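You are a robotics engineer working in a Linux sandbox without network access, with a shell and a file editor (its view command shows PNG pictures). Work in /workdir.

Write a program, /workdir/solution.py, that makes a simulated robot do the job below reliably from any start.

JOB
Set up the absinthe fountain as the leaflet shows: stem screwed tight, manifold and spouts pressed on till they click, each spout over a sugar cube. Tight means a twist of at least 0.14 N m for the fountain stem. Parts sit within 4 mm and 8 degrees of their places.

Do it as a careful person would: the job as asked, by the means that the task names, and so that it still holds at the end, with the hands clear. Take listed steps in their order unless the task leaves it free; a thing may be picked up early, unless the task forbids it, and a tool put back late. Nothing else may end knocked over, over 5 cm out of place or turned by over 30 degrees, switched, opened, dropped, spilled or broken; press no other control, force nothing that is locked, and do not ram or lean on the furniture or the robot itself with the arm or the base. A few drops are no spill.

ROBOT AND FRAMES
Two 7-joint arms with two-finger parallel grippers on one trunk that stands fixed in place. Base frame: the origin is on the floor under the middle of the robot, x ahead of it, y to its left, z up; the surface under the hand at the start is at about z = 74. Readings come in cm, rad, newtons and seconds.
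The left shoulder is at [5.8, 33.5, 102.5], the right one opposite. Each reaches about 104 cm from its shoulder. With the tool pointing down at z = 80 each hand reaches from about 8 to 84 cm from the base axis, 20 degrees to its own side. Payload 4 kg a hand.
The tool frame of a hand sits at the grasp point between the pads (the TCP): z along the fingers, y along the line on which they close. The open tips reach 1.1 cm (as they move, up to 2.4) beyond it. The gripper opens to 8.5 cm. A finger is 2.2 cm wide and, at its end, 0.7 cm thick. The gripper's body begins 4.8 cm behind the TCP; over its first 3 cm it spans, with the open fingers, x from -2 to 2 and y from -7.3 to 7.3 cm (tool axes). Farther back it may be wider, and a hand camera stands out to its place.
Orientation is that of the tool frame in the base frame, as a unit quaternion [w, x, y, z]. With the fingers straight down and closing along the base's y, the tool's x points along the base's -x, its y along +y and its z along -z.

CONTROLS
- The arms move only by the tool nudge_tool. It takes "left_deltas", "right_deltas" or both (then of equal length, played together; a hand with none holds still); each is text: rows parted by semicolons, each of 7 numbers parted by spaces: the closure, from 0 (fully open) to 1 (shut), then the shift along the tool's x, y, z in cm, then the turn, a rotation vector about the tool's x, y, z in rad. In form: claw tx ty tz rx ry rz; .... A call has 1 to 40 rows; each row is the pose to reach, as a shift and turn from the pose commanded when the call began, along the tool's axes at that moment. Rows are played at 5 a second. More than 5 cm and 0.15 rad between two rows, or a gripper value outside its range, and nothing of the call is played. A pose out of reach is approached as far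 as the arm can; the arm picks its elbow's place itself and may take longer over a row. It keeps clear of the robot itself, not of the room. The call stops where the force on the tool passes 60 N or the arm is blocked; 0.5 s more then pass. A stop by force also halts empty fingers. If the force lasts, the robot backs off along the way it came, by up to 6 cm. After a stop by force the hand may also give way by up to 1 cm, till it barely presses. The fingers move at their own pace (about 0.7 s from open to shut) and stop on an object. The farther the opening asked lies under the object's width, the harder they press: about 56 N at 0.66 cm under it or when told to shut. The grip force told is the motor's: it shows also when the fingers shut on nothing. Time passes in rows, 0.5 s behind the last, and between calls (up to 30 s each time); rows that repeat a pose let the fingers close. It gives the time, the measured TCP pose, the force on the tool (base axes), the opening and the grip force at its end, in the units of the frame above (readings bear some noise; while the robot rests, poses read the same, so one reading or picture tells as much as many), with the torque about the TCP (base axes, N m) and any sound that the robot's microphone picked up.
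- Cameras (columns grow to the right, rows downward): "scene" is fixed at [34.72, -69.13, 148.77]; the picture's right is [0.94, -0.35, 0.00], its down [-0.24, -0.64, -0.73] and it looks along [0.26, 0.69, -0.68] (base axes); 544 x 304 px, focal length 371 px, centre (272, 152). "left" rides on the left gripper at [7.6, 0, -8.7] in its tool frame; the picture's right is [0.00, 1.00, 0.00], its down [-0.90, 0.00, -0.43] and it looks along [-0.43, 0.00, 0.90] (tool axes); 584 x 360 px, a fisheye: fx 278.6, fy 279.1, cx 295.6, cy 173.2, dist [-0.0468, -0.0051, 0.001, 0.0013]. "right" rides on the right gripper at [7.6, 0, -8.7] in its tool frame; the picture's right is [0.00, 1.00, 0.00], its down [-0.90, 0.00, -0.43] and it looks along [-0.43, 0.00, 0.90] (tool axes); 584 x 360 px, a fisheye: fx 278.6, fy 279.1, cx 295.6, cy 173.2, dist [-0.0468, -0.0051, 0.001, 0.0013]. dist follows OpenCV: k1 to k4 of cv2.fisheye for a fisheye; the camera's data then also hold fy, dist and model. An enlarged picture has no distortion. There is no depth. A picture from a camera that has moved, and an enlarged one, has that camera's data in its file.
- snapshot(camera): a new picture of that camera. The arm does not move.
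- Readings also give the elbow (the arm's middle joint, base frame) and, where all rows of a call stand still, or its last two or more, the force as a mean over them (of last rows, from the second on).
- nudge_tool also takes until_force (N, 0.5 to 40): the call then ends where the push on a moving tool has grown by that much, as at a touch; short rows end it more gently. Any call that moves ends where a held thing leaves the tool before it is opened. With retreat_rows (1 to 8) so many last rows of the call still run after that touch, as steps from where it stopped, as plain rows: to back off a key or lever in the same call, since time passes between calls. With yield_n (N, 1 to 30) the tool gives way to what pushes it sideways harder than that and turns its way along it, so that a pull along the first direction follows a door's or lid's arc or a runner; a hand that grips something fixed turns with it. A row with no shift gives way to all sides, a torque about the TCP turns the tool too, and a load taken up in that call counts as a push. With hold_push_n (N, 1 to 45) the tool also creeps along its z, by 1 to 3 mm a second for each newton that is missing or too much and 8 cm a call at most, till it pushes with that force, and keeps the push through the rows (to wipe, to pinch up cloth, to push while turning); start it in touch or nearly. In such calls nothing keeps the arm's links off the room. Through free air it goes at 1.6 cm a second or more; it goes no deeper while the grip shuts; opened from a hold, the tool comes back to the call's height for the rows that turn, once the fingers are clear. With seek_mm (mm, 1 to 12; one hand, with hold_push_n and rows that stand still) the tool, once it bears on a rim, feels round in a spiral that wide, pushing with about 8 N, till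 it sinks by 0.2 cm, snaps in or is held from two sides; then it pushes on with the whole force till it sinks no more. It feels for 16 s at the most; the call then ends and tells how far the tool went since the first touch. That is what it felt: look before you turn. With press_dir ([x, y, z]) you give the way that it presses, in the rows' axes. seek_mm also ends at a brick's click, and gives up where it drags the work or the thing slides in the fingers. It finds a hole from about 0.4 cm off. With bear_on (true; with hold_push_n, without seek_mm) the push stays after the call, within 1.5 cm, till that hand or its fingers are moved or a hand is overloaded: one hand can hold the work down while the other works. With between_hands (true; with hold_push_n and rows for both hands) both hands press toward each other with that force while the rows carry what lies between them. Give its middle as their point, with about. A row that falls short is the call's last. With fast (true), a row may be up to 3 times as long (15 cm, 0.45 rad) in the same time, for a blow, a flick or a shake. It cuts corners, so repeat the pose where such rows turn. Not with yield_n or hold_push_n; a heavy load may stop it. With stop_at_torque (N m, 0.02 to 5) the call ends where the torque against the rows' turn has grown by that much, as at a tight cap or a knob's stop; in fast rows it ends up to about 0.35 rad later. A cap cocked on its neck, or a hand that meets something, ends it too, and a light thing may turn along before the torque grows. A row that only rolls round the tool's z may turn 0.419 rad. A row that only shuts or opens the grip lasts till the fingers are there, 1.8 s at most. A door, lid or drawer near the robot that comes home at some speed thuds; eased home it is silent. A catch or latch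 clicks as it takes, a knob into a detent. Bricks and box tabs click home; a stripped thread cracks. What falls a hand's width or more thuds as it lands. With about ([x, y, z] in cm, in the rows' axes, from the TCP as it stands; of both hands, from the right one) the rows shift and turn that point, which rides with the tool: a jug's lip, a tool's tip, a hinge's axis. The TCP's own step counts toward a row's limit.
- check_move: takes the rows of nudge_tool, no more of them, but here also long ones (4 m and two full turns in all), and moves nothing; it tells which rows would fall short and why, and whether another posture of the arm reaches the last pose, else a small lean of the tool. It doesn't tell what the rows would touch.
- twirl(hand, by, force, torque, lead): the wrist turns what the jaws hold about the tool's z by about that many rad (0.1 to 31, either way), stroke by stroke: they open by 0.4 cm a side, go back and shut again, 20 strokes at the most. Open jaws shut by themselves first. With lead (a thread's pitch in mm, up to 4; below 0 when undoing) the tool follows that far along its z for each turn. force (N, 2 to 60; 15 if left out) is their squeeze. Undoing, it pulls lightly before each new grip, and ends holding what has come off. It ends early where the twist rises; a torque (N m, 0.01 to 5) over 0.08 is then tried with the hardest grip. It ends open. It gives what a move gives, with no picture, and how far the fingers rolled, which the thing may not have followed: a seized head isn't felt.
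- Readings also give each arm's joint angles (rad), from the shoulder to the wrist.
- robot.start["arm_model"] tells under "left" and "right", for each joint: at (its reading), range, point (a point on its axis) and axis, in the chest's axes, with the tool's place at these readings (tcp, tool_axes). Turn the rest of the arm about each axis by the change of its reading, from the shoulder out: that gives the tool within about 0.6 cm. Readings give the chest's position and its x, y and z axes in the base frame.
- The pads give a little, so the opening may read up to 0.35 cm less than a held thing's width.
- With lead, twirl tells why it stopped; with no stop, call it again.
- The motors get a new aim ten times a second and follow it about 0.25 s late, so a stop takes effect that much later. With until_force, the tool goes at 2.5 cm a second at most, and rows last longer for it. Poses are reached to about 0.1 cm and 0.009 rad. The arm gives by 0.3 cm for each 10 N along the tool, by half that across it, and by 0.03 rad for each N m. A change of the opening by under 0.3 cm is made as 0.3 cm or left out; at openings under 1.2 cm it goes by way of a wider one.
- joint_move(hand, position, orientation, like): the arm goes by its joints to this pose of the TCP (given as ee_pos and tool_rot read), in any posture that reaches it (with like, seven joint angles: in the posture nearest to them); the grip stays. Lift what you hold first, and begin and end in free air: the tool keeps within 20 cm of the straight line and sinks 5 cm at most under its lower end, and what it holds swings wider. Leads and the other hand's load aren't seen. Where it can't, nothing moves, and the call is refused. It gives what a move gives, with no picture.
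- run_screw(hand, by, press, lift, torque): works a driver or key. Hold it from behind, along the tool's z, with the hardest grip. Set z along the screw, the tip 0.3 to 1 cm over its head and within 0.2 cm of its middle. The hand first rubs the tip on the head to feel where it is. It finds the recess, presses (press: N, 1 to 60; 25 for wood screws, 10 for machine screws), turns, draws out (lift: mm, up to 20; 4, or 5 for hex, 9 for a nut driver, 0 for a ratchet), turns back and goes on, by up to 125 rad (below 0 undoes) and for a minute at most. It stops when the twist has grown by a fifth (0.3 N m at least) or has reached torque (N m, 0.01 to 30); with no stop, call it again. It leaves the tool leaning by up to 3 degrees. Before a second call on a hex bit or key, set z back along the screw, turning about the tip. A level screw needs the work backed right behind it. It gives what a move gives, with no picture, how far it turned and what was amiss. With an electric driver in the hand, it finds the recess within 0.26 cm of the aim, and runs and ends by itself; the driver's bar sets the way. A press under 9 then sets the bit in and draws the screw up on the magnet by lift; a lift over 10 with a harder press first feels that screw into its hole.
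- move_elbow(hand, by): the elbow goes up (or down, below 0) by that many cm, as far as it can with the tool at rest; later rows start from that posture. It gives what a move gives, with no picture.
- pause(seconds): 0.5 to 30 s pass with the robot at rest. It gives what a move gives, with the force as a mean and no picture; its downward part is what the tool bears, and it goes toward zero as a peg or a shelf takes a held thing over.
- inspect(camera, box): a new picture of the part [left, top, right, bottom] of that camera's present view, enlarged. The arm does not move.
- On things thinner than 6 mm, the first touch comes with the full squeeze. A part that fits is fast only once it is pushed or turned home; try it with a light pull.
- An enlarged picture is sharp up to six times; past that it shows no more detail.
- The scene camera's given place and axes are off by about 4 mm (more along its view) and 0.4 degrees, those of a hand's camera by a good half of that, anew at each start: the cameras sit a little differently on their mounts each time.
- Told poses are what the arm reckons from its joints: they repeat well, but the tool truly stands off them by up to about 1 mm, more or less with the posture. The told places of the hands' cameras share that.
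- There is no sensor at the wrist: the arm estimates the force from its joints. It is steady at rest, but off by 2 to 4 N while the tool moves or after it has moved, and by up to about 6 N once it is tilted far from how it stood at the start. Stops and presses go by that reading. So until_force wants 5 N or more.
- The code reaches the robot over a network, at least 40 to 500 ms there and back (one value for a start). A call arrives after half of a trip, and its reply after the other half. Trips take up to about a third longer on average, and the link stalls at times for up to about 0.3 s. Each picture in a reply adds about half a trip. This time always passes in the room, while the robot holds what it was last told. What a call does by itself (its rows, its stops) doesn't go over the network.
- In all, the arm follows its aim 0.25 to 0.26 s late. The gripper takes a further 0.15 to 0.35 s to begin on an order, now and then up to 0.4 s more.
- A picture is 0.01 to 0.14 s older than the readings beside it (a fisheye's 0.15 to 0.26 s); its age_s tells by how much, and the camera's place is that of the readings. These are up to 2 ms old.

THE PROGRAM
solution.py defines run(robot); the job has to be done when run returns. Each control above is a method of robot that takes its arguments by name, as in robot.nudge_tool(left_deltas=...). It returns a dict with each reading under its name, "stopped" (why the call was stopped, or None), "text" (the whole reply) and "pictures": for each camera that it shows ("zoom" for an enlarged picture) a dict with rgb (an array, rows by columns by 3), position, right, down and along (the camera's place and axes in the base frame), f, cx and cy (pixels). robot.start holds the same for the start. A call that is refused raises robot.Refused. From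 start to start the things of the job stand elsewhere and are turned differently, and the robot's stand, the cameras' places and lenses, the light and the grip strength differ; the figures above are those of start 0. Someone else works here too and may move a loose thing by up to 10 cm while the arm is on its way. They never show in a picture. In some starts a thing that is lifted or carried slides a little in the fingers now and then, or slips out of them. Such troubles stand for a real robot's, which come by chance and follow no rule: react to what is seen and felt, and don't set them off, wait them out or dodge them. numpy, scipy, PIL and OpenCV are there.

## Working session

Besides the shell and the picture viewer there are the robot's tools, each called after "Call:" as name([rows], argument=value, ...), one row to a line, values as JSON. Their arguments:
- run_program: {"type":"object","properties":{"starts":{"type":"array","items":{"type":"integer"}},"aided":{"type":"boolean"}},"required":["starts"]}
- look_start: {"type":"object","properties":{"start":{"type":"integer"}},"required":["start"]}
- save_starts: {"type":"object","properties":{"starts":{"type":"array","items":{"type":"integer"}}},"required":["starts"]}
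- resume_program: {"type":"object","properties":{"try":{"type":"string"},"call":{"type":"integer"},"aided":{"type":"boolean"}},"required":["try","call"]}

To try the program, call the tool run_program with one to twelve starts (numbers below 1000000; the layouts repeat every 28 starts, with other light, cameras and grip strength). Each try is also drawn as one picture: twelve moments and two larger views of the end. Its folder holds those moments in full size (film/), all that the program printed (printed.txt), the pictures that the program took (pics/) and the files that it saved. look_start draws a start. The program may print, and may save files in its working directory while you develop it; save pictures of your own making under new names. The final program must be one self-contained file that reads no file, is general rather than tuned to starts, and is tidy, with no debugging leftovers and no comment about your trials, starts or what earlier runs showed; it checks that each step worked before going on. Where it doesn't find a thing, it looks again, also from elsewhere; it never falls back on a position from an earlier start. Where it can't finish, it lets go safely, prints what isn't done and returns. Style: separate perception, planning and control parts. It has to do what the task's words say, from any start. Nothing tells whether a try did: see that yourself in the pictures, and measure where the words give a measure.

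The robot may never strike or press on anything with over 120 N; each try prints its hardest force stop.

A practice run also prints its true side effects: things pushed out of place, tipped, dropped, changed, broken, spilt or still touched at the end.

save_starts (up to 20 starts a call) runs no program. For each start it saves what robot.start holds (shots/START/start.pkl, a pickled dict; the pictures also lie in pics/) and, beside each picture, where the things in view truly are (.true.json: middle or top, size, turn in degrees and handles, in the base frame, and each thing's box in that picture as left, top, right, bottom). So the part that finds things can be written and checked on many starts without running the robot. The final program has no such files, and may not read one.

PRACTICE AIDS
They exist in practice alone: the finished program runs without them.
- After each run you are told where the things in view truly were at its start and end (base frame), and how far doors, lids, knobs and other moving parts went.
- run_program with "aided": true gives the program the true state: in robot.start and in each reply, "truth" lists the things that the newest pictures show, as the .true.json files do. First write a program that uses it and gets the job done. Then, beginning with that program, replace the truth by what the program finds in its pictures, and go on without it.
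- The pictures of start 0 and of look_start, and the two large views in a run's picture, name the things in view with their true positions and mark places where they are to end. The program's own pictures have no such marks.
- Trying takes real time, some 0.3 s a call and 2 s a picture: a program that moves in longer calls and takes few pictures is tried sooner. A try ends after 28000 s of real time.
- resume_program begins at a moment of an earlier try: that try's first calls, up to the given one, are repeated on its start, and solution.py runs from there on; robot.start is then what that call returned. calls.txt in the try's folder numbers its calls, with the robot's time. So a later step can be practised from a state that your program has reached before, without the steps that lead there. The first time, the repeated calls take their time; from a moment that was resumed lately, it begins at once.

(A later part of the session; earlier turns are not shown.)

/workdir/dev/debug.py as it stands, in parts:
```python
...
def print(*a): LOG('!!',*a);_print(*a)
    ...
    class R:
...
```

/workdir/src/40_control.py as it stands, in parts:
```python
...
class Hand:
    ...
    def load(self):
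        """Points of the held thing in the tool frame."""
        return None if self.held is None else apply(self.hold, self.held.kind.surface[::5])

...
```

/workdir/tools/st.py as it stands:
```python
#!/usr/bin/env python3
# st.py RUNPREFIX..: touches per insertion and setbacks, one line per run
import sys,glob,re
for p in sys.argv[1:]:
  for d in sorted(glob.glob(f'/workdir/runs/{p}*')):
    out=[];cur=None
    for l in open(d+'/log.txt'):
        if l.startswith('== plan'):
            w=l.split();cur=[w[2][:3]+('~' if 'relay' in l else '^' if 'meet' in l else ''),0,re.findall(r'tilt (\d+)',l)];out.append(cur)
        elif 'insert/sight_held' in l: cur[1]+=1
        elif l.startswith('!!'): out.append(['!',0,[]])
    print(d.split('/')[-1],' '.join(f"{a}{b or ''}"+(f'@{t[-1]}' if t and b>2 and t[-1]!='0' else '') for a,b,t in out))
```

Call:
run_program(starts=[89,92,93,94,112,114,116,119], aided=true)

```text
start 89: the program ran to its end; ended at 1570 s after 582 calls; force stops 0; side effects: none; picture: runs/044_start89/film.png
truly, at the start (base frame, cm): fountain base middle [70.7, 15.0, 75.5], turned 82.0 degrees; absinthe glass middle [75.2, 47.8, 78.4], turned -43.0 degrees; sugar grille middle [58.4, -2.2, 74.8], turned 108.0 degrees; sugar cube middle [70.5, -13.5, 76.8], turned -82.0 degrees; absinthe glass middle [45.7, 22.9, 78.4], turned -152.0 degrees; sugar grille middle [73.4, 36.3, 74.8], turned 90.0 degrees; sugar cube middle [71.5, -17.1, 76.8], turned -68.0 degrees; drip spout middle [57.9, 6.4, 74.7], turned 26.0 degrees; drip spout middle [78.2, -14.9, 74.7], turned -77.0 degrees; rubber seal middle [63.9, -30.4, 75.5], turned -153.0 degrees; water globe middle [74.8, -32.3, 79.5], turned -19.0 degrees; fountain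 lid middle [39.5, -14.3, 76.0], turned -39.0 degrees; fountain stem middle [47.3, 34.0, 75.6], turned -133.0 degrees; manifold middle [56.7, -14.4, 76.5], turned 29.0 degrees; spout block middle [69.8, -15.6, 75.0], turned -75.0 degrees
truly, at the end (base frame, cm): fountain base middle [70.7, 15.0, 75.5], turned 82.0 degrees; absinthe glass middle [72.0, 24.8, 79.6], turned 164.0 degrees; sugar grille middle [69.4, 5.2, 84.1], turned 115.0 degrees; sugar cube middle [72.1, 24.8, 84.8], turned -98.0 degrees; absinthe glass middle [69.5, 5.2, 79.6], turned -164.0 degrees; sugar grille middle [72.1, 24.9, 84.1], turned 82.0 degrees; sugar cube middle [69.5, 5.4, 84.8], turned -98.0 degrees; drip spout middle [71.6, 21.4, 90.0], turned 82.0 degrees; drip spout middle [69.9, 8.6, 90.0], turned -98.0 degrees; rubber seal middle [70.7, 15.0, 90.9], turned -116.0 degrees; water globe middle [70.7, 15.0, 96.1], turned 18.0 degrees; fountain lid middle [70.7, 14.9, 102.9], turned -2.0 degrees; fountain stem middle [70.7, 15.0, 82.0], turned -111.0 degrees; manifold middle [70.7, 15.0, 89.3], turned 82.0 degrees
Setback: the glass slipped out of the left hand.
Setback: the manifold slipped out of the left hand.
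Setback: the manifold slipped out of the left hand.

start 92: the program ran to its end; ended at 1198 s after 517 calls; force stops 0; side effects: none; picture: runs/044_start92/film.png
truly, at the start (base frame, cm): fountain base middle [43.6, 13.1, 75.5], turned 15.0 degrees; absinthe glass middle [66.3, 23.8, 78.4], turned -168.0 degrees; sugar grille middle [65.6, 9.2, 74.8], turned -146.0 degrees; sugar cube middle [68.4, -15.2, 76.8], turned -80.0 degrees; absinthe glass middle [59.4, 40.4, 78.4], turned 69.0 degrees; sugar grille middle [43.4, 29.9, 74.8], turned 134.0 degrees; sugar cube middle [69.5, -18.9, 76.8], turned -66.0 degrees; drip spout middle [52.6, -36.2, 74.7], turned -55.0 degrees; drip spout middle [52.9, -24.4, 74.7], turned -21.0 degrees; rubber seal middle [54.6, -12.9, 75.5], turned -85.0 degrees; water globe middle [81.9, -29.3, 79.5], turned -152.0 degrees; fountain lid middle [40.8, -19.7, 76.0], turned 67.0 degrees; fountain stem middle [58.8, -1.3, 75.6], turned -151.0 degrees; manifold middle [41.8, -6.1, 76.5], turned 146.0 degrees; spout block middle [67.8, -17.4, 75.0], turned -73.0 degrees; fountain leaflet middle [85.6, 4.7, 87.3], turned -92.0 degrees
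truly, at the end (base frame, cm): fountain base middle [43.6, 13.1, 75.5], turned 14.0 degrees; absinthe glass middle [53.2, 15.4, 79.6], turned -168.0 degrees; sugar grille middle [53.2, 15.3, 84.1], turned -147.0 degrees; sugar cube middle [53.4, 15.5, 84.8], turned -75.0 degrees; absinthe glass middle [34.1, 10.8, 79.6], turned 9.0 degrees; sugar grille middle [34.1, 10.9, 84.1], turned 89.0 degrees; sugar cube middle [34.1, 11.0, 84.8], turned -76.0 degrees; drip spout middle [37.3, 11.6, 90.0], turned -166.0 degrees; drip spout middle [49.9, 14.6, 90.0], turned 13.0 degrees; rubber seal middle [43.6, 13.1, 90.9], turned -73.0 degrees; water globe middle [43.6, 13.1, 96.1], turned -108.0 degrees; fountain lid middle [43.7, 13.1, 102.9], turned 95.0 degrees; fountain stem middle [43.6, 13.1, 82.0], turned -89.0 degrees; manifold middle [43.6, 13.1, 89.3], turned -167.0 degrees

start 93: the program ran to its end; ended at 1520 s after 622 calls; force stops 0; side effects: none; picture: runs/044_start93/film.png
truly, at the start (base frame, cm): fountain base middle [59.9, 5.6, 75.5], turned -84.0 degrees; absinthe glass middle [56.6, 30.1, 78.4], turned 139.0 degrees; sugar grille middle [65.3, 39.7, 74.8], turned 153.0 degrees; sugar cube middle [74.2, -10.4, 76.8], turned -102.0 degrees; absinthe glass middle [56.1, 56.4, 78.4], turned 120.0 degrees; sugar grille middle [78.3, 47.0, 74.8], turned -73.0 degrees; sugar cube middle [73.8, -14.2, 76.8], turned -88.0 degrees; drip spout middle [56.7, -34.8, 74.7], turned 94.0 degrees; drip spout middle [68.7, -36.2, 74.7], turned 30.0 degrees; rubber seal middle [39.9, -27.9, 75.5], turned -138.0 degrees; water globe middle [35.5, -7.3, 79.5], turned 129.0 degrees; fountain lid middle [44.8, 10.6, 76.0], turned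 -77.0 degrees; fountain stem middle [71.1, 29.9, 75.6], turned -2.0 degrees; manifold middle [46.8, 20.7, 76.5], turned -7.0 degrees
truly, at the end (base frame, cm): fountain base middle [59.9, 5.5, 75.5], turned -84.0 degrees; absinthe glass middle [58.9, 15.2, 79.6], turned 116.0 degrees; sugar grille middle [59.0, 15.2, 84.1], turned 129.0 degrees; sugar cube middle [59.0, 15.1, 84.8], turned -85.0 degrees; absinthe glass middle [61.0, -4.3, 79.6], turned 71.0 degrees; sugar grille middle [61.0, -4.3, 84.1], turned -113.0 degrees; sugar cube middle [61.1, -4.4, 84.8], turned -84.0 degrees; drip spout middle [60.5, -0.9, 90.0], turned -85.0 degrees; drip spout middle [59.2, 12.0, 90.0], turned 96.0 degrees; rubber seal middle [59.9, 5.5, 90.9], turned -70.0 degrees; water globe middle [60.0, 5.5, 96.1], turned 166.0 degrees; fountain lid middle [60.0, 5.5, 102.9], turned -71.0 degrees; fountain stem middle [59.9, 5.5, 82.0], turned 113.0 degrees; manifold middle [59.9, 5.5, 89.3], turned -84.0 degrees
Setback: the left hand met something on its way to the glass.

start 94: the program ran to its end; ended at 1254 s after 466 calls; force stops 0; side effects: none; picture: runs/044_start94/film.png
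truly, at the start (base frame, cm): fountain base middle [54.4, 24.6, 75.5], turned -8.0 degrees; absinthe glass middle [52.0, 37.8, 78.4], turned -141.0 degrees; sugar grille middle [65.9, 47.6, 74.8], turned 96.0 degrees; sugar cube middle [69.9, -13.0, 76.8], turned -99.0 degrees; absinthe glass middle [57.3, 52.5, 78.4], turned 66.0 degrees; sugar grille middle [75.8, 35.7, 74.8], turned -70.0 degrees; sugar cube middle [69.8, -16.8, 76.8], turned -85.0 degrees; drip spout middle [78.8, -7.2, 74.7], turned 126.0 degrees; drip spout middle [38.0, -27.2, 74.7], turned -7.0 degrees; rubber seal middle [59.1, -34.1, 75.5], turned -149.0 degrees; water globe middle [76.3, -35.0, 79.5], turned -120.0 degrees; fountain lid middle [57.7, -16.4, 76.0], turned -120.0 degrees; fountain stem middle [71.9, 6.8, 75.6], turned -160.0 degrees; manifold middle [53.9, 7.2, 76.5], turned -62.0 degrees; spout block middle [68.6, -14.8, 75.0], turned -92.0 degrees
truly, at the end (base frame, cm): fountain base middle [54.4, 24.7, 75.5], turned -9.0 degrees; absinthe glass middle [44.8, 26.3, 79.6], turned -150.0 degrees; sugar grille middle [44.8, 26.4, 84.1], turned 72.0 degrees; sugar cube middle [44.7, 26.4, 84.8], turned -8.0 degrees; absinthe glass middle [64.2, 23.0, 79.6], turned 43.0 degrees; sugar grille middle [64.3, 23.0, 84.1], turned -79.0 degrees; sugar cube middle [64.3, 23.0, 84.8], turned -98.0 degrees; drip spout middle [48.0, 25.6, 90.0], turned 171.0 degrees; drip spout middle [60.8, 23.7, 90.0], turned -9.0 degrees; rubber seal middle [54.4, 24.7, 90.9], turned -110.0 degrees; water globe middle [54.4, 24.6, 96.1], turned -69.0 degrees; fountain lid middle [54.5, 24.6, 102.9], turned -84.0 degrees; fountain stem middle [54.4, 24.7, 82.0], turned -95.0 degrees; manifold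 middle [54.4, 24.7, 89.3], turned -8.0 degrees
Setback: the left fingers did not close on the spout.

start 112: the program ran to its end; ended at 1191 s after 481 calls; force stops 0; side effects: none; picture: runs/044_start112/film.png
truly, at the start (base frame, cm): fountain base middle [51.2, 11.3, 75.5], turned -88.0 degrees; absinthe glass middle [76.8, 37.5, 78.4], turned 29.0 degrees; sugar grille middle [77.4, 17.0, 74.8], turned 146.0 degrees; sugar cube middle [68.1, -5.9, 76.8], turned -59.0 degrees; absinthe glass middle [67.3, 58.1, 78.4], turned 40.0 degrees; sugar grille middle [56.5, 45.2, 74.8], turned 159.0 degrees; sugar cube middle [70.4, -8.9, 76.8], turned -45.0 degrees; drip spout middle [67.3, 6.2, 74.7], turned 24.0 degrees; drip spout middle [67.6, 14.3, 74.7], turned 10.0 degrees; rubber seal middle [55.3, -13.9, 75.5], turned 82.0 degrees; water globe middle [78.1, -32.3, 79.5], turned -93.0 degrees; fountain lid middle [56.5, -32.9, 76.0], turned 6.0 degrees; fountain stem middle [80.7, 46.6, 75.6], turned 170.0 degrees; manifold middle [46.9, -13.5, 76.5], turned 113.0 degrees; spout block middle [68.3, -8.2, 75.0], turned -52.0 degrees
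truly, at the end (base frame, cm): fountain base middle [51.1, 11.3, 75.5], turned -88.0 degrees; absinthe glass middle [50.7, 21.2, 79.6], turned 16.0 degrees; sugar grille middle [51.8, 1.5, 84.1], turned 119.0 degrees; sugar cube middle [50.7, 21.3, 84.9], turned 3.0 degrees; absinthe glass middle [51.7, 1.5, 79.6], turned -3.0 degrees; sugar grille middle [50.7, 21.3, 84.1], turned 131.0 degrees; sugar cube middle [51.9, 1.3, 84.9], turned -89.0 degrees; drip spout middle [51.4, 4.8, 90.0], turned -88.0 degrees; drip spout middle [50.8, 17.8, 90.0], turned 93.0 degrees; rubber seal middle [51.2, 11.3, 90.9], turned 119.0 degrees; water globe middle [51.3, 11.4, 96.1], turned -46.0 degrees; fountain lid middle [51.3, 11.4, 102.9], turned 54.0 degrees; fountain stem middle [51.1, 11.3, 82.0], turned 142.0 degrees; manifold middle [51.1, 11.3, 89.3], turned 93.0 degrees
Setback: the left fingers did not close on the grille.

start 114: the program ran to its end; ended at 1444 s after 569 calls; force stops 0; side effects: none; picture: runs/044_start114/film.png
truly, at the start (base frame, cm): fountain base middle [46.9, 18.4, 75.5], turned 5.0 degrees; absinthe glass middle [43.0, 36.5, 78.4], turned -150.0 degrees; sugar grille middle [75.9, 23.2, 74.8], turned -31.0 degrees; sugar cube middle [73.0, -5.6, 76.8], turned -97.0 degrees; absinthe glass middle [60.9, 63.2, 78.4], turned 105.0 degrees; sugar grille middle [55.5, 38.5, 74.8], turned 51.0 degrees; sugar cube middle [73.0, -9.4, 76.8], turned -83.0 degrees; drip spout middle [78.9, 0.4, 74.7], turned -104.0 degrees; drip spout middle [39.4, -7.3, 74.7], turned 111.0 degrees; rubber seal middle [49.9, -17.9, 75.5], turned -144.0 degrees; water globe middle [69.1, -30.7, 79.5], turned 30.0 degrees; fountain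 lid middle [46.1, -30.8, 76.0], turned -6.0 degrees; fountain stem middle [70.4, 9.4, 75.6], turned 107.0 degrees; manifold middle [57.3, -2.5, 76.5], turned -30.0 degrees; spout block middle [71.8, -7.5, 75.0], turned -90.0 degrees
truly, at the end (base frame, cm): fountain base middle [46.9, 18.4, 75.5], turned 5.0 degrees; absinthe glass middle [56.7, 19.2, 79.6], turned -158.0 degrees; sugar grille middle [37.3, 17.5, 84.1], turned -40.0 degrees; sugar cube middle [56.7, 19.2, 84.8], turned -85.0 degrees; absinthe glass middle [37.2, 17.5, 79.6], turned 50.0 degrees; sugar grille middle [56.8, 19.2, 84.1], turned 41.0 degrees; sugar cube middle [37.5, 17.6, 84.8], turned 5.0 degrees; drip spout middle [40.4, 18.0, 90.0], turned -177.0 degrees; drip spout middle [53.3, 18.9, 90.0], turned 4.0 degrees; rubber seal middle [46.9, 18.4, 90.9], turned -128.0 degrees; water globe middle [46.9, 18.3, 96.1], turned 82.0 degrees; fountain lid middle [47.0, 18.3, 102.9], turned 29.0 degrees; fountain stem middle [46.9, 18.4, 82.0], turned 111.0 degrees; manifold middle [46.9, 18.4, 89.3], turned 4.0 degrees
Setback: the left fingers did not close on the glass.
Setback: the manifold is not where it was.
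Not sure: a cube is on but was not seen to sit in its place.

start 116: the program ran to its end; ended at 1321 s after 527 calls; force stops 0; side effects: none; picture: runs/044_start116/film.png
truly, at the start (base frame, cm): fountain base middle [46.7, 2.0, 75.5], turned -40.0 degrees; absinthe glass middle [75.5, 1.7, 78.4], turned 165.0 degrees; sugar grille middle [58.6, 30.1, 74.8], turned -17.0 degrees; sugar cube middle [78.4, -19.1, 76.8], turned -98.0 degrees; absinthe glass middle [61.4, 39.6, 78.4], turned 56.0 degrees; sugar grille middle [67.1, 22.1, 74.8], turned 100.0 degrees; sugar cube middle [78.4, -22.9, 76.8], turned -84.0 degrees; drip spout middle [67.2, -12.1, 74.7], turned 14.0 degrees; drip spout middle [71.3, -37.2, 74.7], turned -71.0 degrees; rubber seal middle [50.5, -25.5, 75.5], turned -17.0 degrees; water globe middle [52.2, -45.0, 79.5], turned -64.0 degrees; fountain lid middle [58.4, -32.9, 76.0], turned -93.0 degrees; fountain stem middle [73.6, 9.1, 75.6], turned 2.0 degrees; manifold middle [48.0, -17.1, 76.5], turned -16.0 degrees; spout block middle [77.2, -20.9, 75.0], turned -91.0 degrees
truly, at the end (base frame, cm): fountain base middle [46.7, 2.0, 75.5], turned -40.0 degrees; absinthe glass middle [39.3, 8.2, 79.6], turned 155.0 degrees; sugar grille middle [39.4, 8.2, 84.1], turned -56.0 degrees; sugar cube middle [39.5, 8.2, 84.8], turned -41.0 degrees; absinthe glass middle [54.3, -4.4, 79.6], turned 16.0 degrees; sugar grille middle [54.4, -4.4, 84.1], turned 75.0 degrees; sugar cube middle [54.4, -4.5, 84.8], turned -41.0 degrees; drip spout middle [41.8, 6.2, 90.0], turned 140.0 degrees; drip spout middle [51.6, -2.3, 90.0], turned -40.0 degrees; rubber seal middle [46.7, 2.0, 90.9], turned -1.0 degrees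; water globe middle [46.7, 2.0, 96.1], turned -15.0 degrees; fountain lid middle [46.8, 2.0, 102.9], turned -59.0 degrees; fountain stem middle [46.7, 2.0, 82.0], turned 127.0 degrees; manifold middle [46.7, 2.0, 89.3], turned -41.0 degrees

start 119: the program ran to its end; ended at 1450 s after 596 calls; force stops 0; side effects: none; picture: runs/044_start119/film.png
truly, at the start (base frame, cm): fountain base middle [57.5, 20.8, 75.5], turned -179.0 degrees; absinthe glass middle [85.9, 37.2, 78.4], turned 162.0 degrees; sugar grille middle [47.6, 36.7, 74.8], turned -9.0 degrees; sugar cube middle [72.8, -10.0, 76.8], turned -96.0 degrees; absinthe glass middle [65.2, 47.6, 78.4], turned 53.0 degrees; sugar grille middle [38.1, 41.0, 74.8], turned 90.0 degrees; sugar cube middle [72.8, -13.8, 76.8], turned -82.0 degrees; drip spout middle [55.6, 6.1, 74.7], turned 47.0 degrees; drip spout middle [34.0, -10.1, 74.7], turned -98.0 degrees; rubber seal middle [43.5, -12.8, 75.5], turned 23.0 degrees; water globe middle [62.9, -30.0, 79.5], turned -89.0 degrees; fountain lid middle [62.3, -7.2, 76.0], turned -108.0 degrees; fountain stem middle [64.8, 35.1, 75.6], turned 74.0 degrees; manifold middle [66.6, 8.8, 76.5], turned -10.0 degrees; spout block middle [71.6, -11.9, 75.0], turned -89.0 degrees
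truly, at the end (base frame, cm): fountain base middle [57.5, 20.9, 75.5], turned 180.0 degrees; absinthe glass middle [67.3, 21.0, 79.6], turned 147.0 degrees; sugar grille middle [67.3, 20.9, 84.1], turned -25.0 degrees; sugar cube middle [67.4, 20.9, 84.8], turned -91.0 degrees; absinthe glass middle [47.7, 21.0, 79.6], turned 23.0 degrees; sugar grille middle [47.7, 21.0, 84.1], turned 61.0 degrees; sugar cube middle [47.8, 21.1, 84.8], turned 1.0 degrees; drip spout middle [64.0, 20.9, 90.0], turned 0.0 degrees; drip spout middle [51.0, 20.9, 90.0], turned 179.0 degrees; rubber seal middle [57.5, 20.9, 90.9], turned 67.0 degrees; water globe middle [57.5, 20.9, 96.1], turned -45.0 degrees; fountain lid middle [57.5, 20.9, 102.9], turned -96.0 degrees; fountain stem middle [57.5, 20.9, 82.0], turned -77.0 degrees; manifold middle [57.5, 20.9, 89.3], turned 0.0 degrees
Setback: the grille slipped out of the left hand.
Setback: the spout slipped out of the left hand.
Setback: the spout slipped out of the left hand.
```

```bash
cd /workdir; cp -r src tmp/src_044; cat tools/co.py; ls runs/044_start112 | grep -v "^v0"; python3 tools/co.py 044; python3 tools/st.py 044
```

```text
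import sys,glob,pickle,numpy as np
for pre in sys.argv[1:]:
  for d in sorted(glob.glob(f'/workdir/runs/{pre}*')):
    R=pickle.load(open(d+'/rec.pkl','rb'));o=[]
    for a,b in zip(R,R[1:]):
        if a['kind']=='grille' and b['kind']=='cube' and a['n']==b['n'] and a['truth'] and b['truth']:
            g=min(a['truth'],key=lambda t:np.linalg.norm(a['P'][:2,3]-t['centre'][:2]));c=min(b['truth'],key=lambda t:np.linalg.norm(b['P'][:2,3]-t['centre'][:2]))
            o.append(f"{np.linalg.norm(np.subtract(g['centre'],c['centre'])[:2]):.2f}({np.linalg.norm((a['P']-b['P'])[:2,3]):.2f})")
    print(d[-11:],' '.join(o))
calls.txt
film
film.png
log.txt
pics
printed.txt
rec.pkl
solution.py
44_start112 0.10(0.08) 0.14(0.21) 0.00(0.08) 0.22(0.18)
44_start114 0.10(0.10) 0.22(0.24) 0.22(0.25) 0.10(0.09) 0.22(0.26) 0.22(0.27) 0.22(0.25)
44_start116 0.10(0.10) 0.10(0.07) 0.10(0.09) 0.10(0.07)
44_start119 0.10(0.08) 0.14(0.15) 0.10(0.09) 0.14(0.13) 0.14(0.13) 0.10(0.09) 0.14(0.14)
044_start89 0.10(0.06) 0.20(0.17) 0.10(0.06) 0.20(0.17) 0.10(0.06) 0.20(0.17) 0.10(0.06) 0.10(0.10) 0.10(0.06) 0.22(0.18)
044_start92 0.22(0.21) 0.10(0.11) 0.28(0.22) 0.10(0.14) 0.10(0.14)
044_start93 0.10(0.06) 0.10(0.11) 0.10(0.07) 0.14(0.10)
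044_start94 0.10(0.09) 0.00(0.04) 0.10(0.10) 0.00(0.04) 0.10(0.09) 0.00(0.04)
044_start112 ste^1 gla1 gla1 gri1 gri ! gri1 cub1 cub1 man1 spo^1 spo^1 sea2 glo1 lid1
044_start114 ste^1 gla ! gla1 gla1 gri1 gri1 cub1 cub1 man1 spo^3 spo~ spo^ ! spo1 sea10 glo1 lid1 !
044_start116 ste^1 gla1 gla1 gri1 gri1 cub1 cub1 man2 spo^13 spo^4 sea5 glo1 lid1
044_start119 ste~ ste^1 gla1 gla1 gri ! gri1 gri1 cub1 cub1 man1 spo^ ! spo^1 spo^ ! spo^1 sea8 glo1 lid1
044_start89 ste^1 gla ! gla^1 gla1 gri1 gri1 cub1 cub1 man ! man ! man1 spo^1 spo~ spo^1 sea1 glo2 lid1
044_start92 ste^1 gla1 gla1 gri1 gri1 cub1 cub1 man1 spo^1 spo^1 sea18 glo1 lid1
044_start93 ste^1 gla2 gla ! gla1 gri1 gri1 cub1 cub1 man1 spo^1 spo^2 sea23 glo14 lid1
044_start94 ste^1 gla1 gla1 gri1 gri1 cub1 cub1 man1 spo~ ! spo^1 spo^1 sea1 glo1 lid1
```

View /workdir/runs/044_start112/film.png

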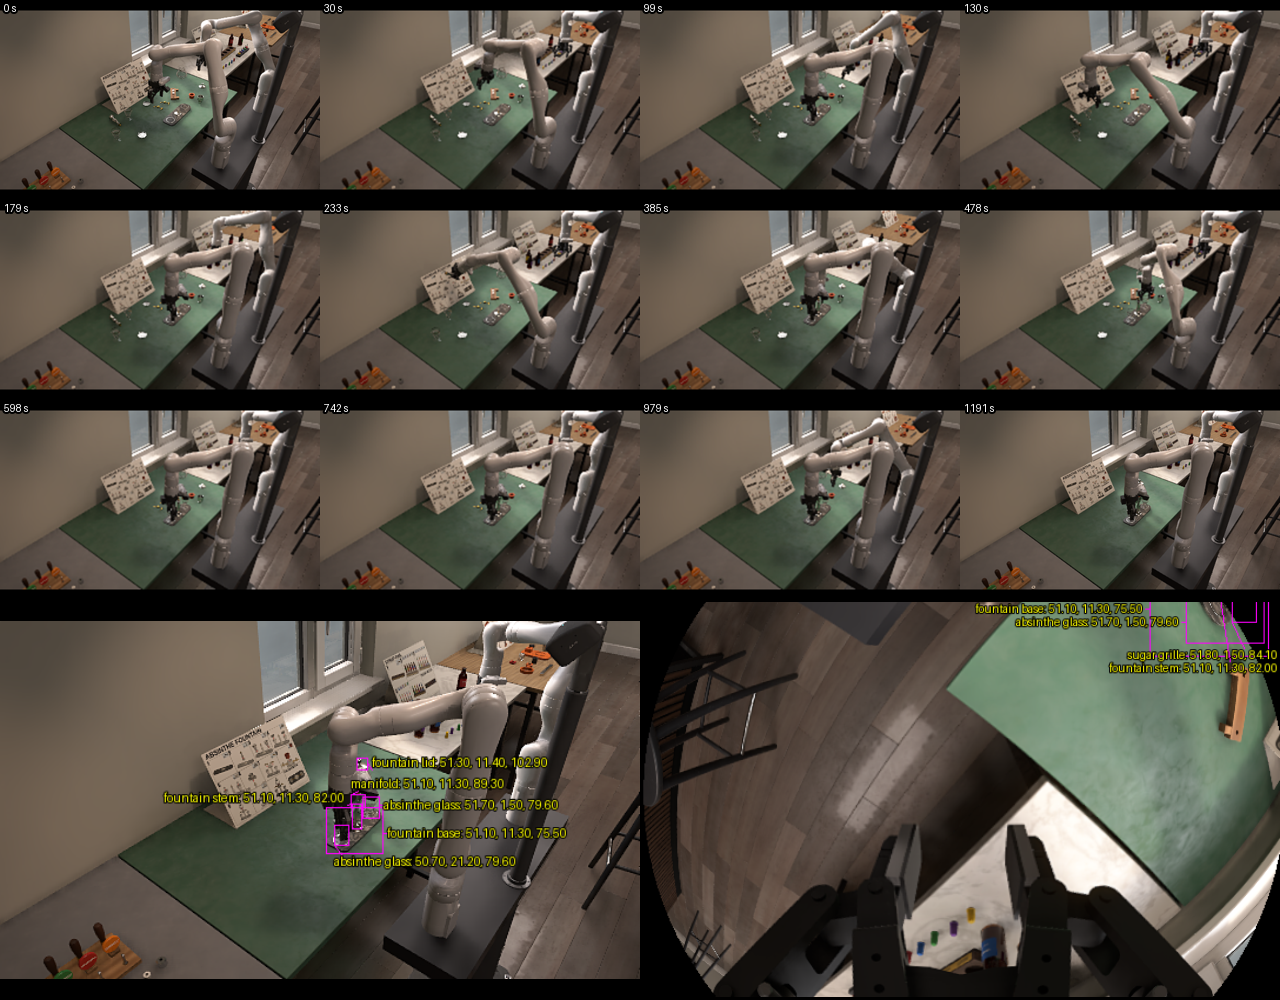

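```bash
cd /workdir; cat > tmp/off.py <<'EOF'
import sys,glob,pickle,numpy as np
np.set_printoptions(precision=2,suppress=True,linewidth=200)
rows=[];G=[]
for pre in sys.argv[1:]:
  for d in sorted(glob.glob(f'/workdir/runs/{pre}*')):
    try: R=pickle.load(open(d+'/rec.pkl','rb'))
    except Exception: continue
    last={}
    for r in R:
        if r['truth']:
            for t in r['truth']:
                if r['kind'] in('base','glass','grille','cube'):
                    z=t['centre'][2]
                    if r['kind']=='base': last['base']=t
                    elif (r['kind']=='glass' and 79.5<z<79.7) or (r['kind']=='grille' and 84<z<84.25) or (r['kind']=='cube' and 84.7<z<85):
                        if 'base' in last:
                            b=last['base'];a=np.radians(b['yaw']);u=np.array([np.cos(a),np.sin(a)]);o=np.array(t['centre'][:2])-b['centre'][:2];s=np.sign(o@u)
                            last[r['kind'],s]=np.array([s*o@u,s*(u[0]*o[1]-u[1]*o[0])])
    for s in(1,-1):
        if all((k,s) in last for k in('glass','grille','cube')): rows.append(np.r_[last['glass',s],last['grille',s],last['cube',s]])
rows=np.array(rows);print(len(rows));print('mean',rows.mean(0));print('sd',rows.std(0))
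for n,c in(('glass',0),('grille',2),('cube',4)):
    e=np.hypot(rows[:,c]-9.8,rows[:,c+1]);print(n,np.sort(e)[-8:])
e=rows[:,4:]-rows[:,2:4];print('cube-grille',e.mean(0),e.std(0),np.sort(np.hypot(*e.T))[-8:])
print(R[-1]['truth'][:1])
EOF
python3 tmp/off.py 037 039 040 041 044; for s in 112 114; do python3 tools/cl.py 044_start$s cube 14 'cube|gril|uf6'; done | cut -c1-150
```

```text
73
mean [9.81 0.01 9.81 0.05 9.82 0.04]
sd [0.08 0.08 0.12 0.41 0.16 0.42]
glass [0.16 0.17 0.17 0.19 0.2  0.21 0.21 0.26]
grille [0.26 0.26 0.27 0.28 0.28 0.32 0.36 3.37]
cube [0.32 0.32 0.32 0.33 0.41 0.47 0.5  3.39]
cube-grille [ 0.01 -0.01] [0.11 0.08] [0.2  0.22 0.22 0.22 0.22 0.22 0.28 0.3 ]
[{'name': 'drip spout', 'centre': [48.0, 25.6, 90.0], 'size': [7.6, 1.5, 3.9], 'yaw': 171.0, 'tilt': 0, 'foot_top_z': [88.1, 92.0]}]
== plan cube 68.0 -6.3 76.8 R2.5 w1.6 tilt 15 > R2.8 w1.6 tilt 15 final 50.7 21.3 84.0
212 sight_/ cube .65(.30) mv .09 .16 .00 .2 t.0 |d -.05 -.24 .00 t0 z76.0
215 pick/betw cube .67(.66) mv -.00 .01 .00 .5 t.0 |d -.05 -.24 .00 t0 z76.0
221 sight_/ gril .85(.53) mv .01 -.18 .00 .0 t.0 |d .01 -.13 .05 t0 z83.3
223 insert/held cube .26(.26) mv .00 -.00 -.00 .0 t.3 |d .13 -.15 .04 t0 z9.0
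225 r uf6 p 50.73 20.62 87.33 F -0.8 1.0 3.9 g1.6/17.1 
228 genexp/fitt gril .77(.69) mv .02 .01 .00 .0 t.0 |d .04 -.12 .05 t0 z83.3
228 genexp/fitt cube .71(.41) mv -.04 .07 .00 .6 t.0 |d -.00 -.15 .05 t0 z84.0
== plan cube 70.4 -9.4 76.8 R1.9 w1.6 tilt 0 > R2.0 w1.6 tilt 0 final 51.7 1.5 84.0
231 sight_/ cube .76(.28) mv -.05 .25 .00 4.1 t.0 |d -.02 -.20 .00 t0 z76.0
234 pick/betw cube .61(.42) mv .03 -.01 .00 .5 t.0 |d .01 -.21 .00 t0 z76.0
239 sight_/ gril .80(.50) mv .05 -.23 .00 .0 t.0 |d .04 -.12 .05 t0 z83.3
241 insert/held cube .37(.29) mv -.03 -.00 .00 .0 t.0 |d -.08 .01 -.03 t0 z9.0
243 r uf6 p 51.78 1.29 87.14 F -1.8 0.1 5.7 g1.6/17.5 
246 genexp/fitt gril .74(.63) mv -.04 -.01 .00 .0 t.0 |d -.10 -.12 .05 t0 z83.3
246 genexp/fitt cube .78(.33) mv .17 -.13 .00 .3 t.0 |d -.03 -.15 .05 t0 z84.0
== plan cube 73.3 -5.3 76.8 R2.5 w1.6 tilt 15 > R2.8 w1.6 tilt 15 final 56.7 19.2 84.0
209 sight_/ cube .71(.30) mv -.13 -.24 .00 .1 t.0 |d .15 .02 .00 t0 z76.0
212 pick/betw cube .69(.52) mv .02 -.02 .00 .4 t.0 |d .17 .00 .00 t0 z76.0
216 sight_/ gril .80(.54) mv .19 .03 .00 .0 t.0 |d .21 -.01 .05 t0 z83.3
218 insert/held cube .09(.04) mv .05 .00 .01 .0 t.1 |d .14 .09 -.10 t0 z9.1
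220 r uf6 p 56.30 19.20 87.31 F -2.5 -1.4 4.4 g1.61/22.7 
223 genexp/fitt gril .71(.65) mv .00 .03 .00 .0 t.0 |d .11 .02 .05 t0 z83.3
223 genexp/fitt cube .74(.44) mv -.06 -.08 .00 .7 t.0 |d .15 -.06 .05 t0 z84.0
== plan cube 73.3 -9.1 76.8 R2.5 w1.6 tilt 15 > R2.8 w1.6 tilt 15 final 37.2 17.4 84.0
226 sight_/ cube .72(.29) mv -.14 -.37 .00 2.6 t.0 |d .15 -.07 .00 t0 z76.0
229 pick/betw cube .71(.29) mv .03 .08 .00 .7 t.0 |d .18 .01 .00 t0 z76.0
233 sight_/ gril .83(.50) mv .32 .10 .00 .0 t.0 |d .21 -.01 .05 t0 z83.3
235 insert/held cube .20(.03) mv .02 -.28 -.08 .0 t.3 |d -.02 -.09 -.08 t0 z9.0
237 r uf6 p 37.54 17.20 87.32 F -2.6 -0.1 3.2 g1.61/21.9 
240 genexp/fitt gril .80(.60) mv -.05 .01 .00 .0 t.0 |d .16 .00 .05 t0 z83.3
240 genexp/fitt cube .74(.32) mv .23 .07 .00 1.0 t.0 |d .19 -.03 .05 t0 z84.0
```

```bash
cd /workdir; cat tools/lib.py; cat src/20_see.py | sed -n 1,250p
```

```text
import sys,time;sys.path[:0]=['/workdir/tools']
from data import *
from mont import mont
for _f in ('00_head','10_shapes','20_see','30_plan','35_grasps'): exec(compile(open(f'/workdir/src/{_f}.py').read(),f'/workdir/src/{_f}.py','exec'))
np.set_printoptions(precision=2,suppress=True,linewidth=200)
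KINDS={k.name:k for k in (BASE,STEM,GLASS,GRILLE,CUBE,MANIFOLD,SPOUT,SEAL,GLOBE,LID,BLOCK,LEAFLET)}
def true_pose(t):
    k=KINDS[SHORT[t['name']]];z=76 if k is CUBE else TABLE
    return k,shift(*t['centre'][:2],z)@turn(z=np.radians(t['yaw']))@k.rests[0]
def view_of(r,err=np.eye(4)): return View(r['pic'],r['tool'],err,apply(r['tool'],finger_shells(r['gap'])))
def draw(view,kind,pose,im=None,scale=1,col=(0,0,255)):
    if im is None:
        im=view.rgb[:,:,::-1].copy();im[~view.valid]//=2
        if scale!=1: im=cv2.resize(im,None,fx=scale,fy=scale,interpolation=cv2.INTER_CUBIC)
    P,T,W=kind.edges(pose,view.eye)
    for u,w in zip((view.project(P)+0.5)*scale-0.5,W): cv2.circle(im,(int(u[0]*16),int(u[1]*16)),14,col if w>0.6 else (255,128,0),-1,cv2.LINE_AA,4)
    return im
def doubt_of(k,s=0.35,a=0.08): return [s,s,0,0,0,a if k.period or abs(k.rests[0][2,2])<0.9 else 0]
def fits(name):
    for o in pickle.load(open('/workdir/tmp/fits.pkl','rb')):
        if o['kind']==name:
            o['r']['pic']['rgb']=cv2.imdecode(o['r']['pic']['rgb'],1);o['v']=view_of(o['r'],o['E']);yield o
def recs(run):
    R=pickle.load(open(glob.glob(f'/workdir/runs/{run}*')[-1]+'/rec.pkl','rb'))
    for r in R:
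        v=View.__new__(View);v.__dict__.update(r['view']);v.rgb=cv2.imdecode(v.rgb,1);v.valid=cv2.imdecode(v.valid,0)>0;r['v']=v
    return R
def remask(v,gap):
    pic=dict(f=v.focal[0],cx=v.centre[0],cy=v.centre[1],rgb=v.rgb,right=v.pose[:3,0],down=v.pose[:3,1],along=v.pose[:3,2],position=v.pose[:3,3])
    return View(pic,v.tool,np.eye(4),apply(v.tool,finger_shells(gap)))
# --------------------------------------------------------------- perception

COLOURS = ('grey', 'gold', 'red', 'wood', 'white', 'green')
COLOUR_SHARE = 0.35
CAMERA_MOUNT = np.array([[0.0, -0.9021, -0.4315, 7.6],
                         [1.0, 0.0, 0.0, 0.0],
                         [0.0, -0.4315, 0.9021, -8.7],
                         [0.0, 0.0, 0.0, 1.0]])


def ramp(value, zero, one):
    return np.clip((value - zero) / (one - zero), 0, 1)


def colour_maps(rgb):
    """How well each pixel fits each of COLOURS."""
    rgb = cv2.GaussianBlur(rgb.astype(np.float32), (0, 0), 0.7)
    red, green, blue = np.moveaxis(np.log(rgb + 12), -1, 0)
    warm, greenish = red - green, 2 * green - red - blue
    grey = ramp(greenish, 0.25, 0.12) * ramp(warm, 0.24, 0.16) * ramp(warm, -0.14, -0.05)
    maps = {'grey': grey,
            'gold': ramp(greenish, 0.1, 0.25) * ramp(warm, -0.05, 0.05),
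            'red': ramp(greenish, -0.08, -0.2) * ramp(warm, 0.25, 0.4),
            'wood': ramp(greenish, 0.15, 0.06) * ramp(warm, 0.1, 0.17) * ramp(warm, 0.5, 0.4),
            'white': grey * ramp(warm, 0.18, 0.1) * ramp(rgb[..., 1], 110, 190),
            'green': ramp(greenish, 0.12, 0.22) * ramp(warm, 0.14, 0.06)}
    return [maps[colour] for colour in COLOURS]


def edge_map(rgb, valid, blur):
    """Thin edges as their strength times the cosine and sine of twice their direction."""
    roots = np.sqrt(rgb.astype(np.float32) + 10)
    roots = cv2.GaussianBlur(2.2 * roots - 1.2 * roots.mean(axis=2, keepdims=True), (0, 0), blur)
    dx, dy = cv2.Sobel(roots, -1, 1, 0) / 8, cv2.Sobel(roots, -1, 0, 1) / 8
    doubled = np.sum(dx * dx - dy * dy + 2j * dx * dy, axis=2)
    size, angle = np.sqrt(np.abs(doubled)), np.angle(doubled) / 2
    rows, columns = np.indices(size.shape, np.float32)
    ridge = valid.copy()
    for side in (-1, 1):
        ridge &= size >= cv2.remap(size, columns + side * np.cos(angle), rows + side * np.sin(angle), cv2.INTER_LINEAR)
    noise = np.median(size[valid]) + 0.01 if valid.any() else 1.0
    strength = np.maximum(size - 1.8 * noise, 0)
    strength *= ridge / (strength + 2.0 * noise) / np.maximum(np.abs(np.cos(angle)), np.abs(np.sin(angle)))
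    return -np.dstack([strength * np.cos(2 * angle), strength * np.sin(2 * angle)])


def widen(edges, blur):
    """Edges blurred so that a single one keeps its strength."""
    return cv2.GaussianBlur(edges, (0, 0), blur) * np.float32(blur * np.sqrt(2 * np.pi))


class Lens:
    """A camera's projection at the place where it stands."""

    def __init__(self, picture, pose):
        self.pose = pose
        self.focal = np.array([picture['f'], picture.get('fy', picture['f'])])
        self.centre = np.array([picture['cx'], picture['cy']])
        self.distortion = picture['dist'] if picture.get('model') == 'fisheye' else None
        self.size = np.array(picture['rgb'].shape[1::-1])

    @property
    def eye(self):
        return self.pose[:3, 3]

    def project(self, points):
        local = (np.asarray(points) - self.eye) @ self.pose[:3, :3]
        if self.distortion is None:
            return self.centre + self.focal * local[..., :2] / np.maximum(local[..., 2:], 1e-3)
        aside = np.linalg.norm(local[..., :2], axis=-1, keepdims=True) + 1e-9
        angle = np.arctan2(aside, local[..., 2:]).clip(max=1.4)
        bent = angle * np.polyval([*self.distortion[::-1], 1], angle ** 2)
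        return self.centre + self.focal * local[..., :2] * bent / aside


def told_pose(picture):
    pose = np.eye(4)
    pose[:3] = np.c_[picture['right'], picture['down'], picture['along'], picture['position']]
    return pose


class View(Lens):
    """A picture of a hand's camera, without what lies behind `covers`, the corners of convex bodies."""

    def __init__(self, picture, tool, mount_error, covers):
        super().__init__(picture, tool @ mount_error @ inverse(tool) @ told_pose(picture))
        self.rgb, self.tool = np.asarray(picture['rgb']), tool
        valid = np.zeros(self.rgb.shape[:2], np.uint8)
        valid[3:-3, 3:-3] = 1
        if self.distortion is not None:
            cv2.circle(valid, self.centre.astype(int).tolist(), int(self.focal[0] * 0.97) + 100, 0, 200)
        for points in covers:
            if np.all((points - self.eye) @ self.pose[:3, 2] > 0.5):
                cv2.fillConvexPoly(valid, cv2.convexHull(self.project(points).clip(-9999, 9999).astype(np.int32)), 0)
        self.valid = valid > 0

    @cached_property
    def edges(self):
        return edge_map(self.rgb, self.valid, 1.2 if self.distortion is None else 0.8)

    @cached_property
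    def colours(self):
        return dict(zip(COLOURS, np.float16(colour_maps(self.rgb))))

    def index(self, pixels):
        """Where these pixels lie in a flattened picture; those outside go to its rim."""
        pixels = (pixels + 0.5).clip(0, self.size - 1).astype(np.int32)
        return pixels[..., 1] * self.size[0] + pixels[..., 0]

    def shows(self, points):
        return self.valid.ravel()[self.index(self.project(points))]

    def agreement(self, pixels, along, blur):
        """How clearly, from 0 to 1, edges run through these pixels in the directions `along`."""
        cosine, sine = np.moveaxis(widen(self.edges, blur).reshape(-1, 2)[self.index(pixels)], -1, 0)
        return np.clip(cosine * (along[..., 0] ** 2 - along[..., 1] ** 2) + sine * 2 * along.prod(axis=-1), 0, 1)


def nudged(pose, pivot, change):
    """A pose shifted along and turned about the axes of the frame `pivot`."""
    return pivot @ shift(*change[:3]) @ turn(*change[3:]) @ inverse(pivot) @ pose


def match(kind, pose, view, pivot, changes):
    """How well a view shows the shape at each of some small changes of a pose, and on how much of it."""
    def pixels(points):
        local = apply(inverse(pivot), points)
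        motions = [0 * local + axis for axis in np.eye(3)] + [np.cross(axis, local) for axis in np.eye(3)]
        here = view.project(points)
        rates = np.array([view.project(points + 1e-3 * motion @ pivot[:3, :3].T) - here for motion in motions]) * 1e3
        return here.astype(np.float32) + np.tensordot(changes.astype(np.float32), rates.astype(np.float32), 1)

    points, tangents, weights = kind.edges(pose, view.eye)
    shown = view.shows(points)
    if shown.sum() < 10:
        return np.zeros(len(changes)), 0.0
    share = weights[shown].sum() / weights.sum()
    points, tangents, weights = points[shown], tangents[shown], weights[shown]
    along = unit(view.project(points + 0.01 * tangents) - view.project(points))
    places = pixels(points)
    scatter = np.sqrt(np.mean(np.sum((places - places.mean(axis=0)) * along[:, ::-1] * [1, -1], axis=2) ** 2))
    scores = view.agreement(places, along, float(np.clip(0.45 * scatter, 1.2, 12))) @ weights / weights.sum()
    tints = []
    for colour, points in kind.patches(pose, view.eye).items():
        points = points[view.shows(points)]
        if len(points):
            tints.append(view.colours[colour].ravel()[view.index(pixels(points))].mean(axis=1, dtype=float))
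    if tints:
        scores = (1 - COLOUR_SHARE) * scores + COLOUR_SHARE * np.mean(tints, axis=0)
    return scores, share


def judge(kind, pose, views, pivot=np.eye(4), changes=np.zeros((1, 6))):
    scores, shares = zip(*[match(kind, pose, view, pivot, changes) for view in views])
    return np.array(shares) @ np.array(scores) / max(sum(shares), 0.3)


def fit(kind, pose, views, doubt, pivot=None):
    """The pose near `pose` that the views support best, and its score from 0 to 1.

    `doubt` gives the standard deviations of the shifts along and the turns about the
    axes of `pivot` (upright axes through the thing's middle if left out).  Samples are
    drawn round the best ones so far, on edges that get sharper as they close in.
    """
    pivot = shift(*apply(pose, kind.middle)) if pivot is None else pivot
    doubt = np.array(doubt, float)
    free = np.flatnonzero(doubt)
    random = np.random.default_rng(0)
    mean, covariance = np.zeros(len(free)), np.eye(len(free))
    for _ in range(5 + len(free)):
        samples = random.multivariate_normal(mean, covariance, 120 * len(free))
        change, changes = np.zeros(6), np.zeros((len(samples), 6))
        change[free], changes[:, free] = mean * doubt[free], (samples - mean) * doubt[free]
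        scores = judge(kind, nudged(pose, pivot, change), views, pivot, changes) - 0.003 * np.sum(samples ** 2, axis=1)
        best = samples[np.argsort(-scores)[:len(samples) // 12]]
        mean, covariance = best.mean(axis=0), 1.3 * np.atleast_2d(np.cov(best.T)) + 0.1 * covariance
    change[free] = mean * doubt[free]
    pose = nudged(pose, pivot, change)
    return pose, float(judge(kind, pose, views)[0])


def fit_sparingly(kind, pose, views, doubts, pivot, margin=0.03):
    """The fit within the first of ever wider doubts, unless one within a wider doubt is clearly better."""
    best, best_score = pose, -1.0
    for doubt in doubts:
        found, score = fit(kind, pose, views, doubt, pivot)
        if score > best_score + margin:
            best, best_score = found, score
    return best, best_score


def fit_widely(kind, pose, views, doubts, pivot, margin=0.03):
    """The sparing fit, unless the thing fits much better when it is first tipped to one side or another."""
    best = fit_sparingly(kind, pose, views, doubts, pivot, margin)
    starts = [nudged(pose, pivot, [0, 0, 0, 0.3 * np.cos(angle), 0.3 * np.sin(angle), 0]) for angle in around(6)]
    tipped = max((fit(kind, start, views, [0.4, 0.4, 0.4, 0.15, 0.15, doubts[-1][5]], pivot) for start in starts),
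                 key=lambda found: found[1])
    return tipped if tipped[1] > best[1] + 0.11 else best


def resting_doubt(thing, slack):
    """How a thing that rests on a level surface may have moved, by about `slack` at its rim."""
    has_heading = thing.kind.period or abs(thing.pose[2, 2]) < 0.9
    return [slack, slack, 0, 0, 0, min(0.25, slack / thing.kind.radius) if has_heading else 0]


def shows_holes(view, pose):
    """Whether a view shows the many small round holes of a grille that stands at about `pose`."""
    rim, outward = circle(0.16, 0.8, 0.05)
    points = apply(pose, np.mgrid[-2.1:2.1:0.04, -2.1:2.1:0.04, 0:1].T[0, :, :, None] + rim)
    along = unit(view.project(points + 0.01 * np.cross(UP, outward) @ pose[:3, :3].T) - view.project(points))
    scores = view.agreement(view.project(points), along, 1.5).mean(axis=2)
    return np.sum((scores == ndimage.maximum_filter(scores, 9)) & (scores > 0.6)) > 8


def estimate_mount_error(views, thing):
    """How a hand's camera sits off its told place, from several views of one upright round thing."""
    kind, top = thing.kind, UP * thing.kind.surface[:, 2].max()
    sightings = []
    for view in views:
        pose, score = fit(kind, thing.pose, [view], resting_doubt(thing, 0.4))
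        if score > kind.least_score:
            sightings.append((view, apply(fit(kind, pose, [view], [0.1, 0.1, 0.25, 0, 0, 0])[0], top)))
    if len(sightings) < 5:
        raise Lost(thing, f'there are too few good views of the {kind.name}')

    def error(values):
        return CAMERA_MOUNT @ shift(*values[:3]) @ turn(*values[3:6]) @ inverse(CAMERA_MOUNT)

    def misfit(values):
        terms = [values[:3] / 0.22, values[3:6] / 0.004]
        for view, seen in sightings:
            off = apply(view.tool @ error(values) @ inverse(view.tool), seen) - [*values[6:], TABLE + top[2]]
            ray = unit(seen - view.eye)
            terms.append((off - 0.85 * ray * (off @ ray)) / 0.03)
        return np.concatenate(terms)

    found = optimize.least_squares(misfit, np.r_[np.zeros(6), thing.pose[:2, 3]],
                                   x_scale=[1, 1, 1, 0.02, 0.02, 0.02, 1, 1])
    if np.sqrt(np.mean(found.fun[6:] ** 2)) > 2.5:
        raise Lost(thing, f'the views of the {kind.name} do not agree')
    return error(found.x)


class Overview:
    """Several views laid over each other on level planes, to search a part of the table.

    Unless things may have been `upset`, they are looked for in their usual rest alone.
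    """
```

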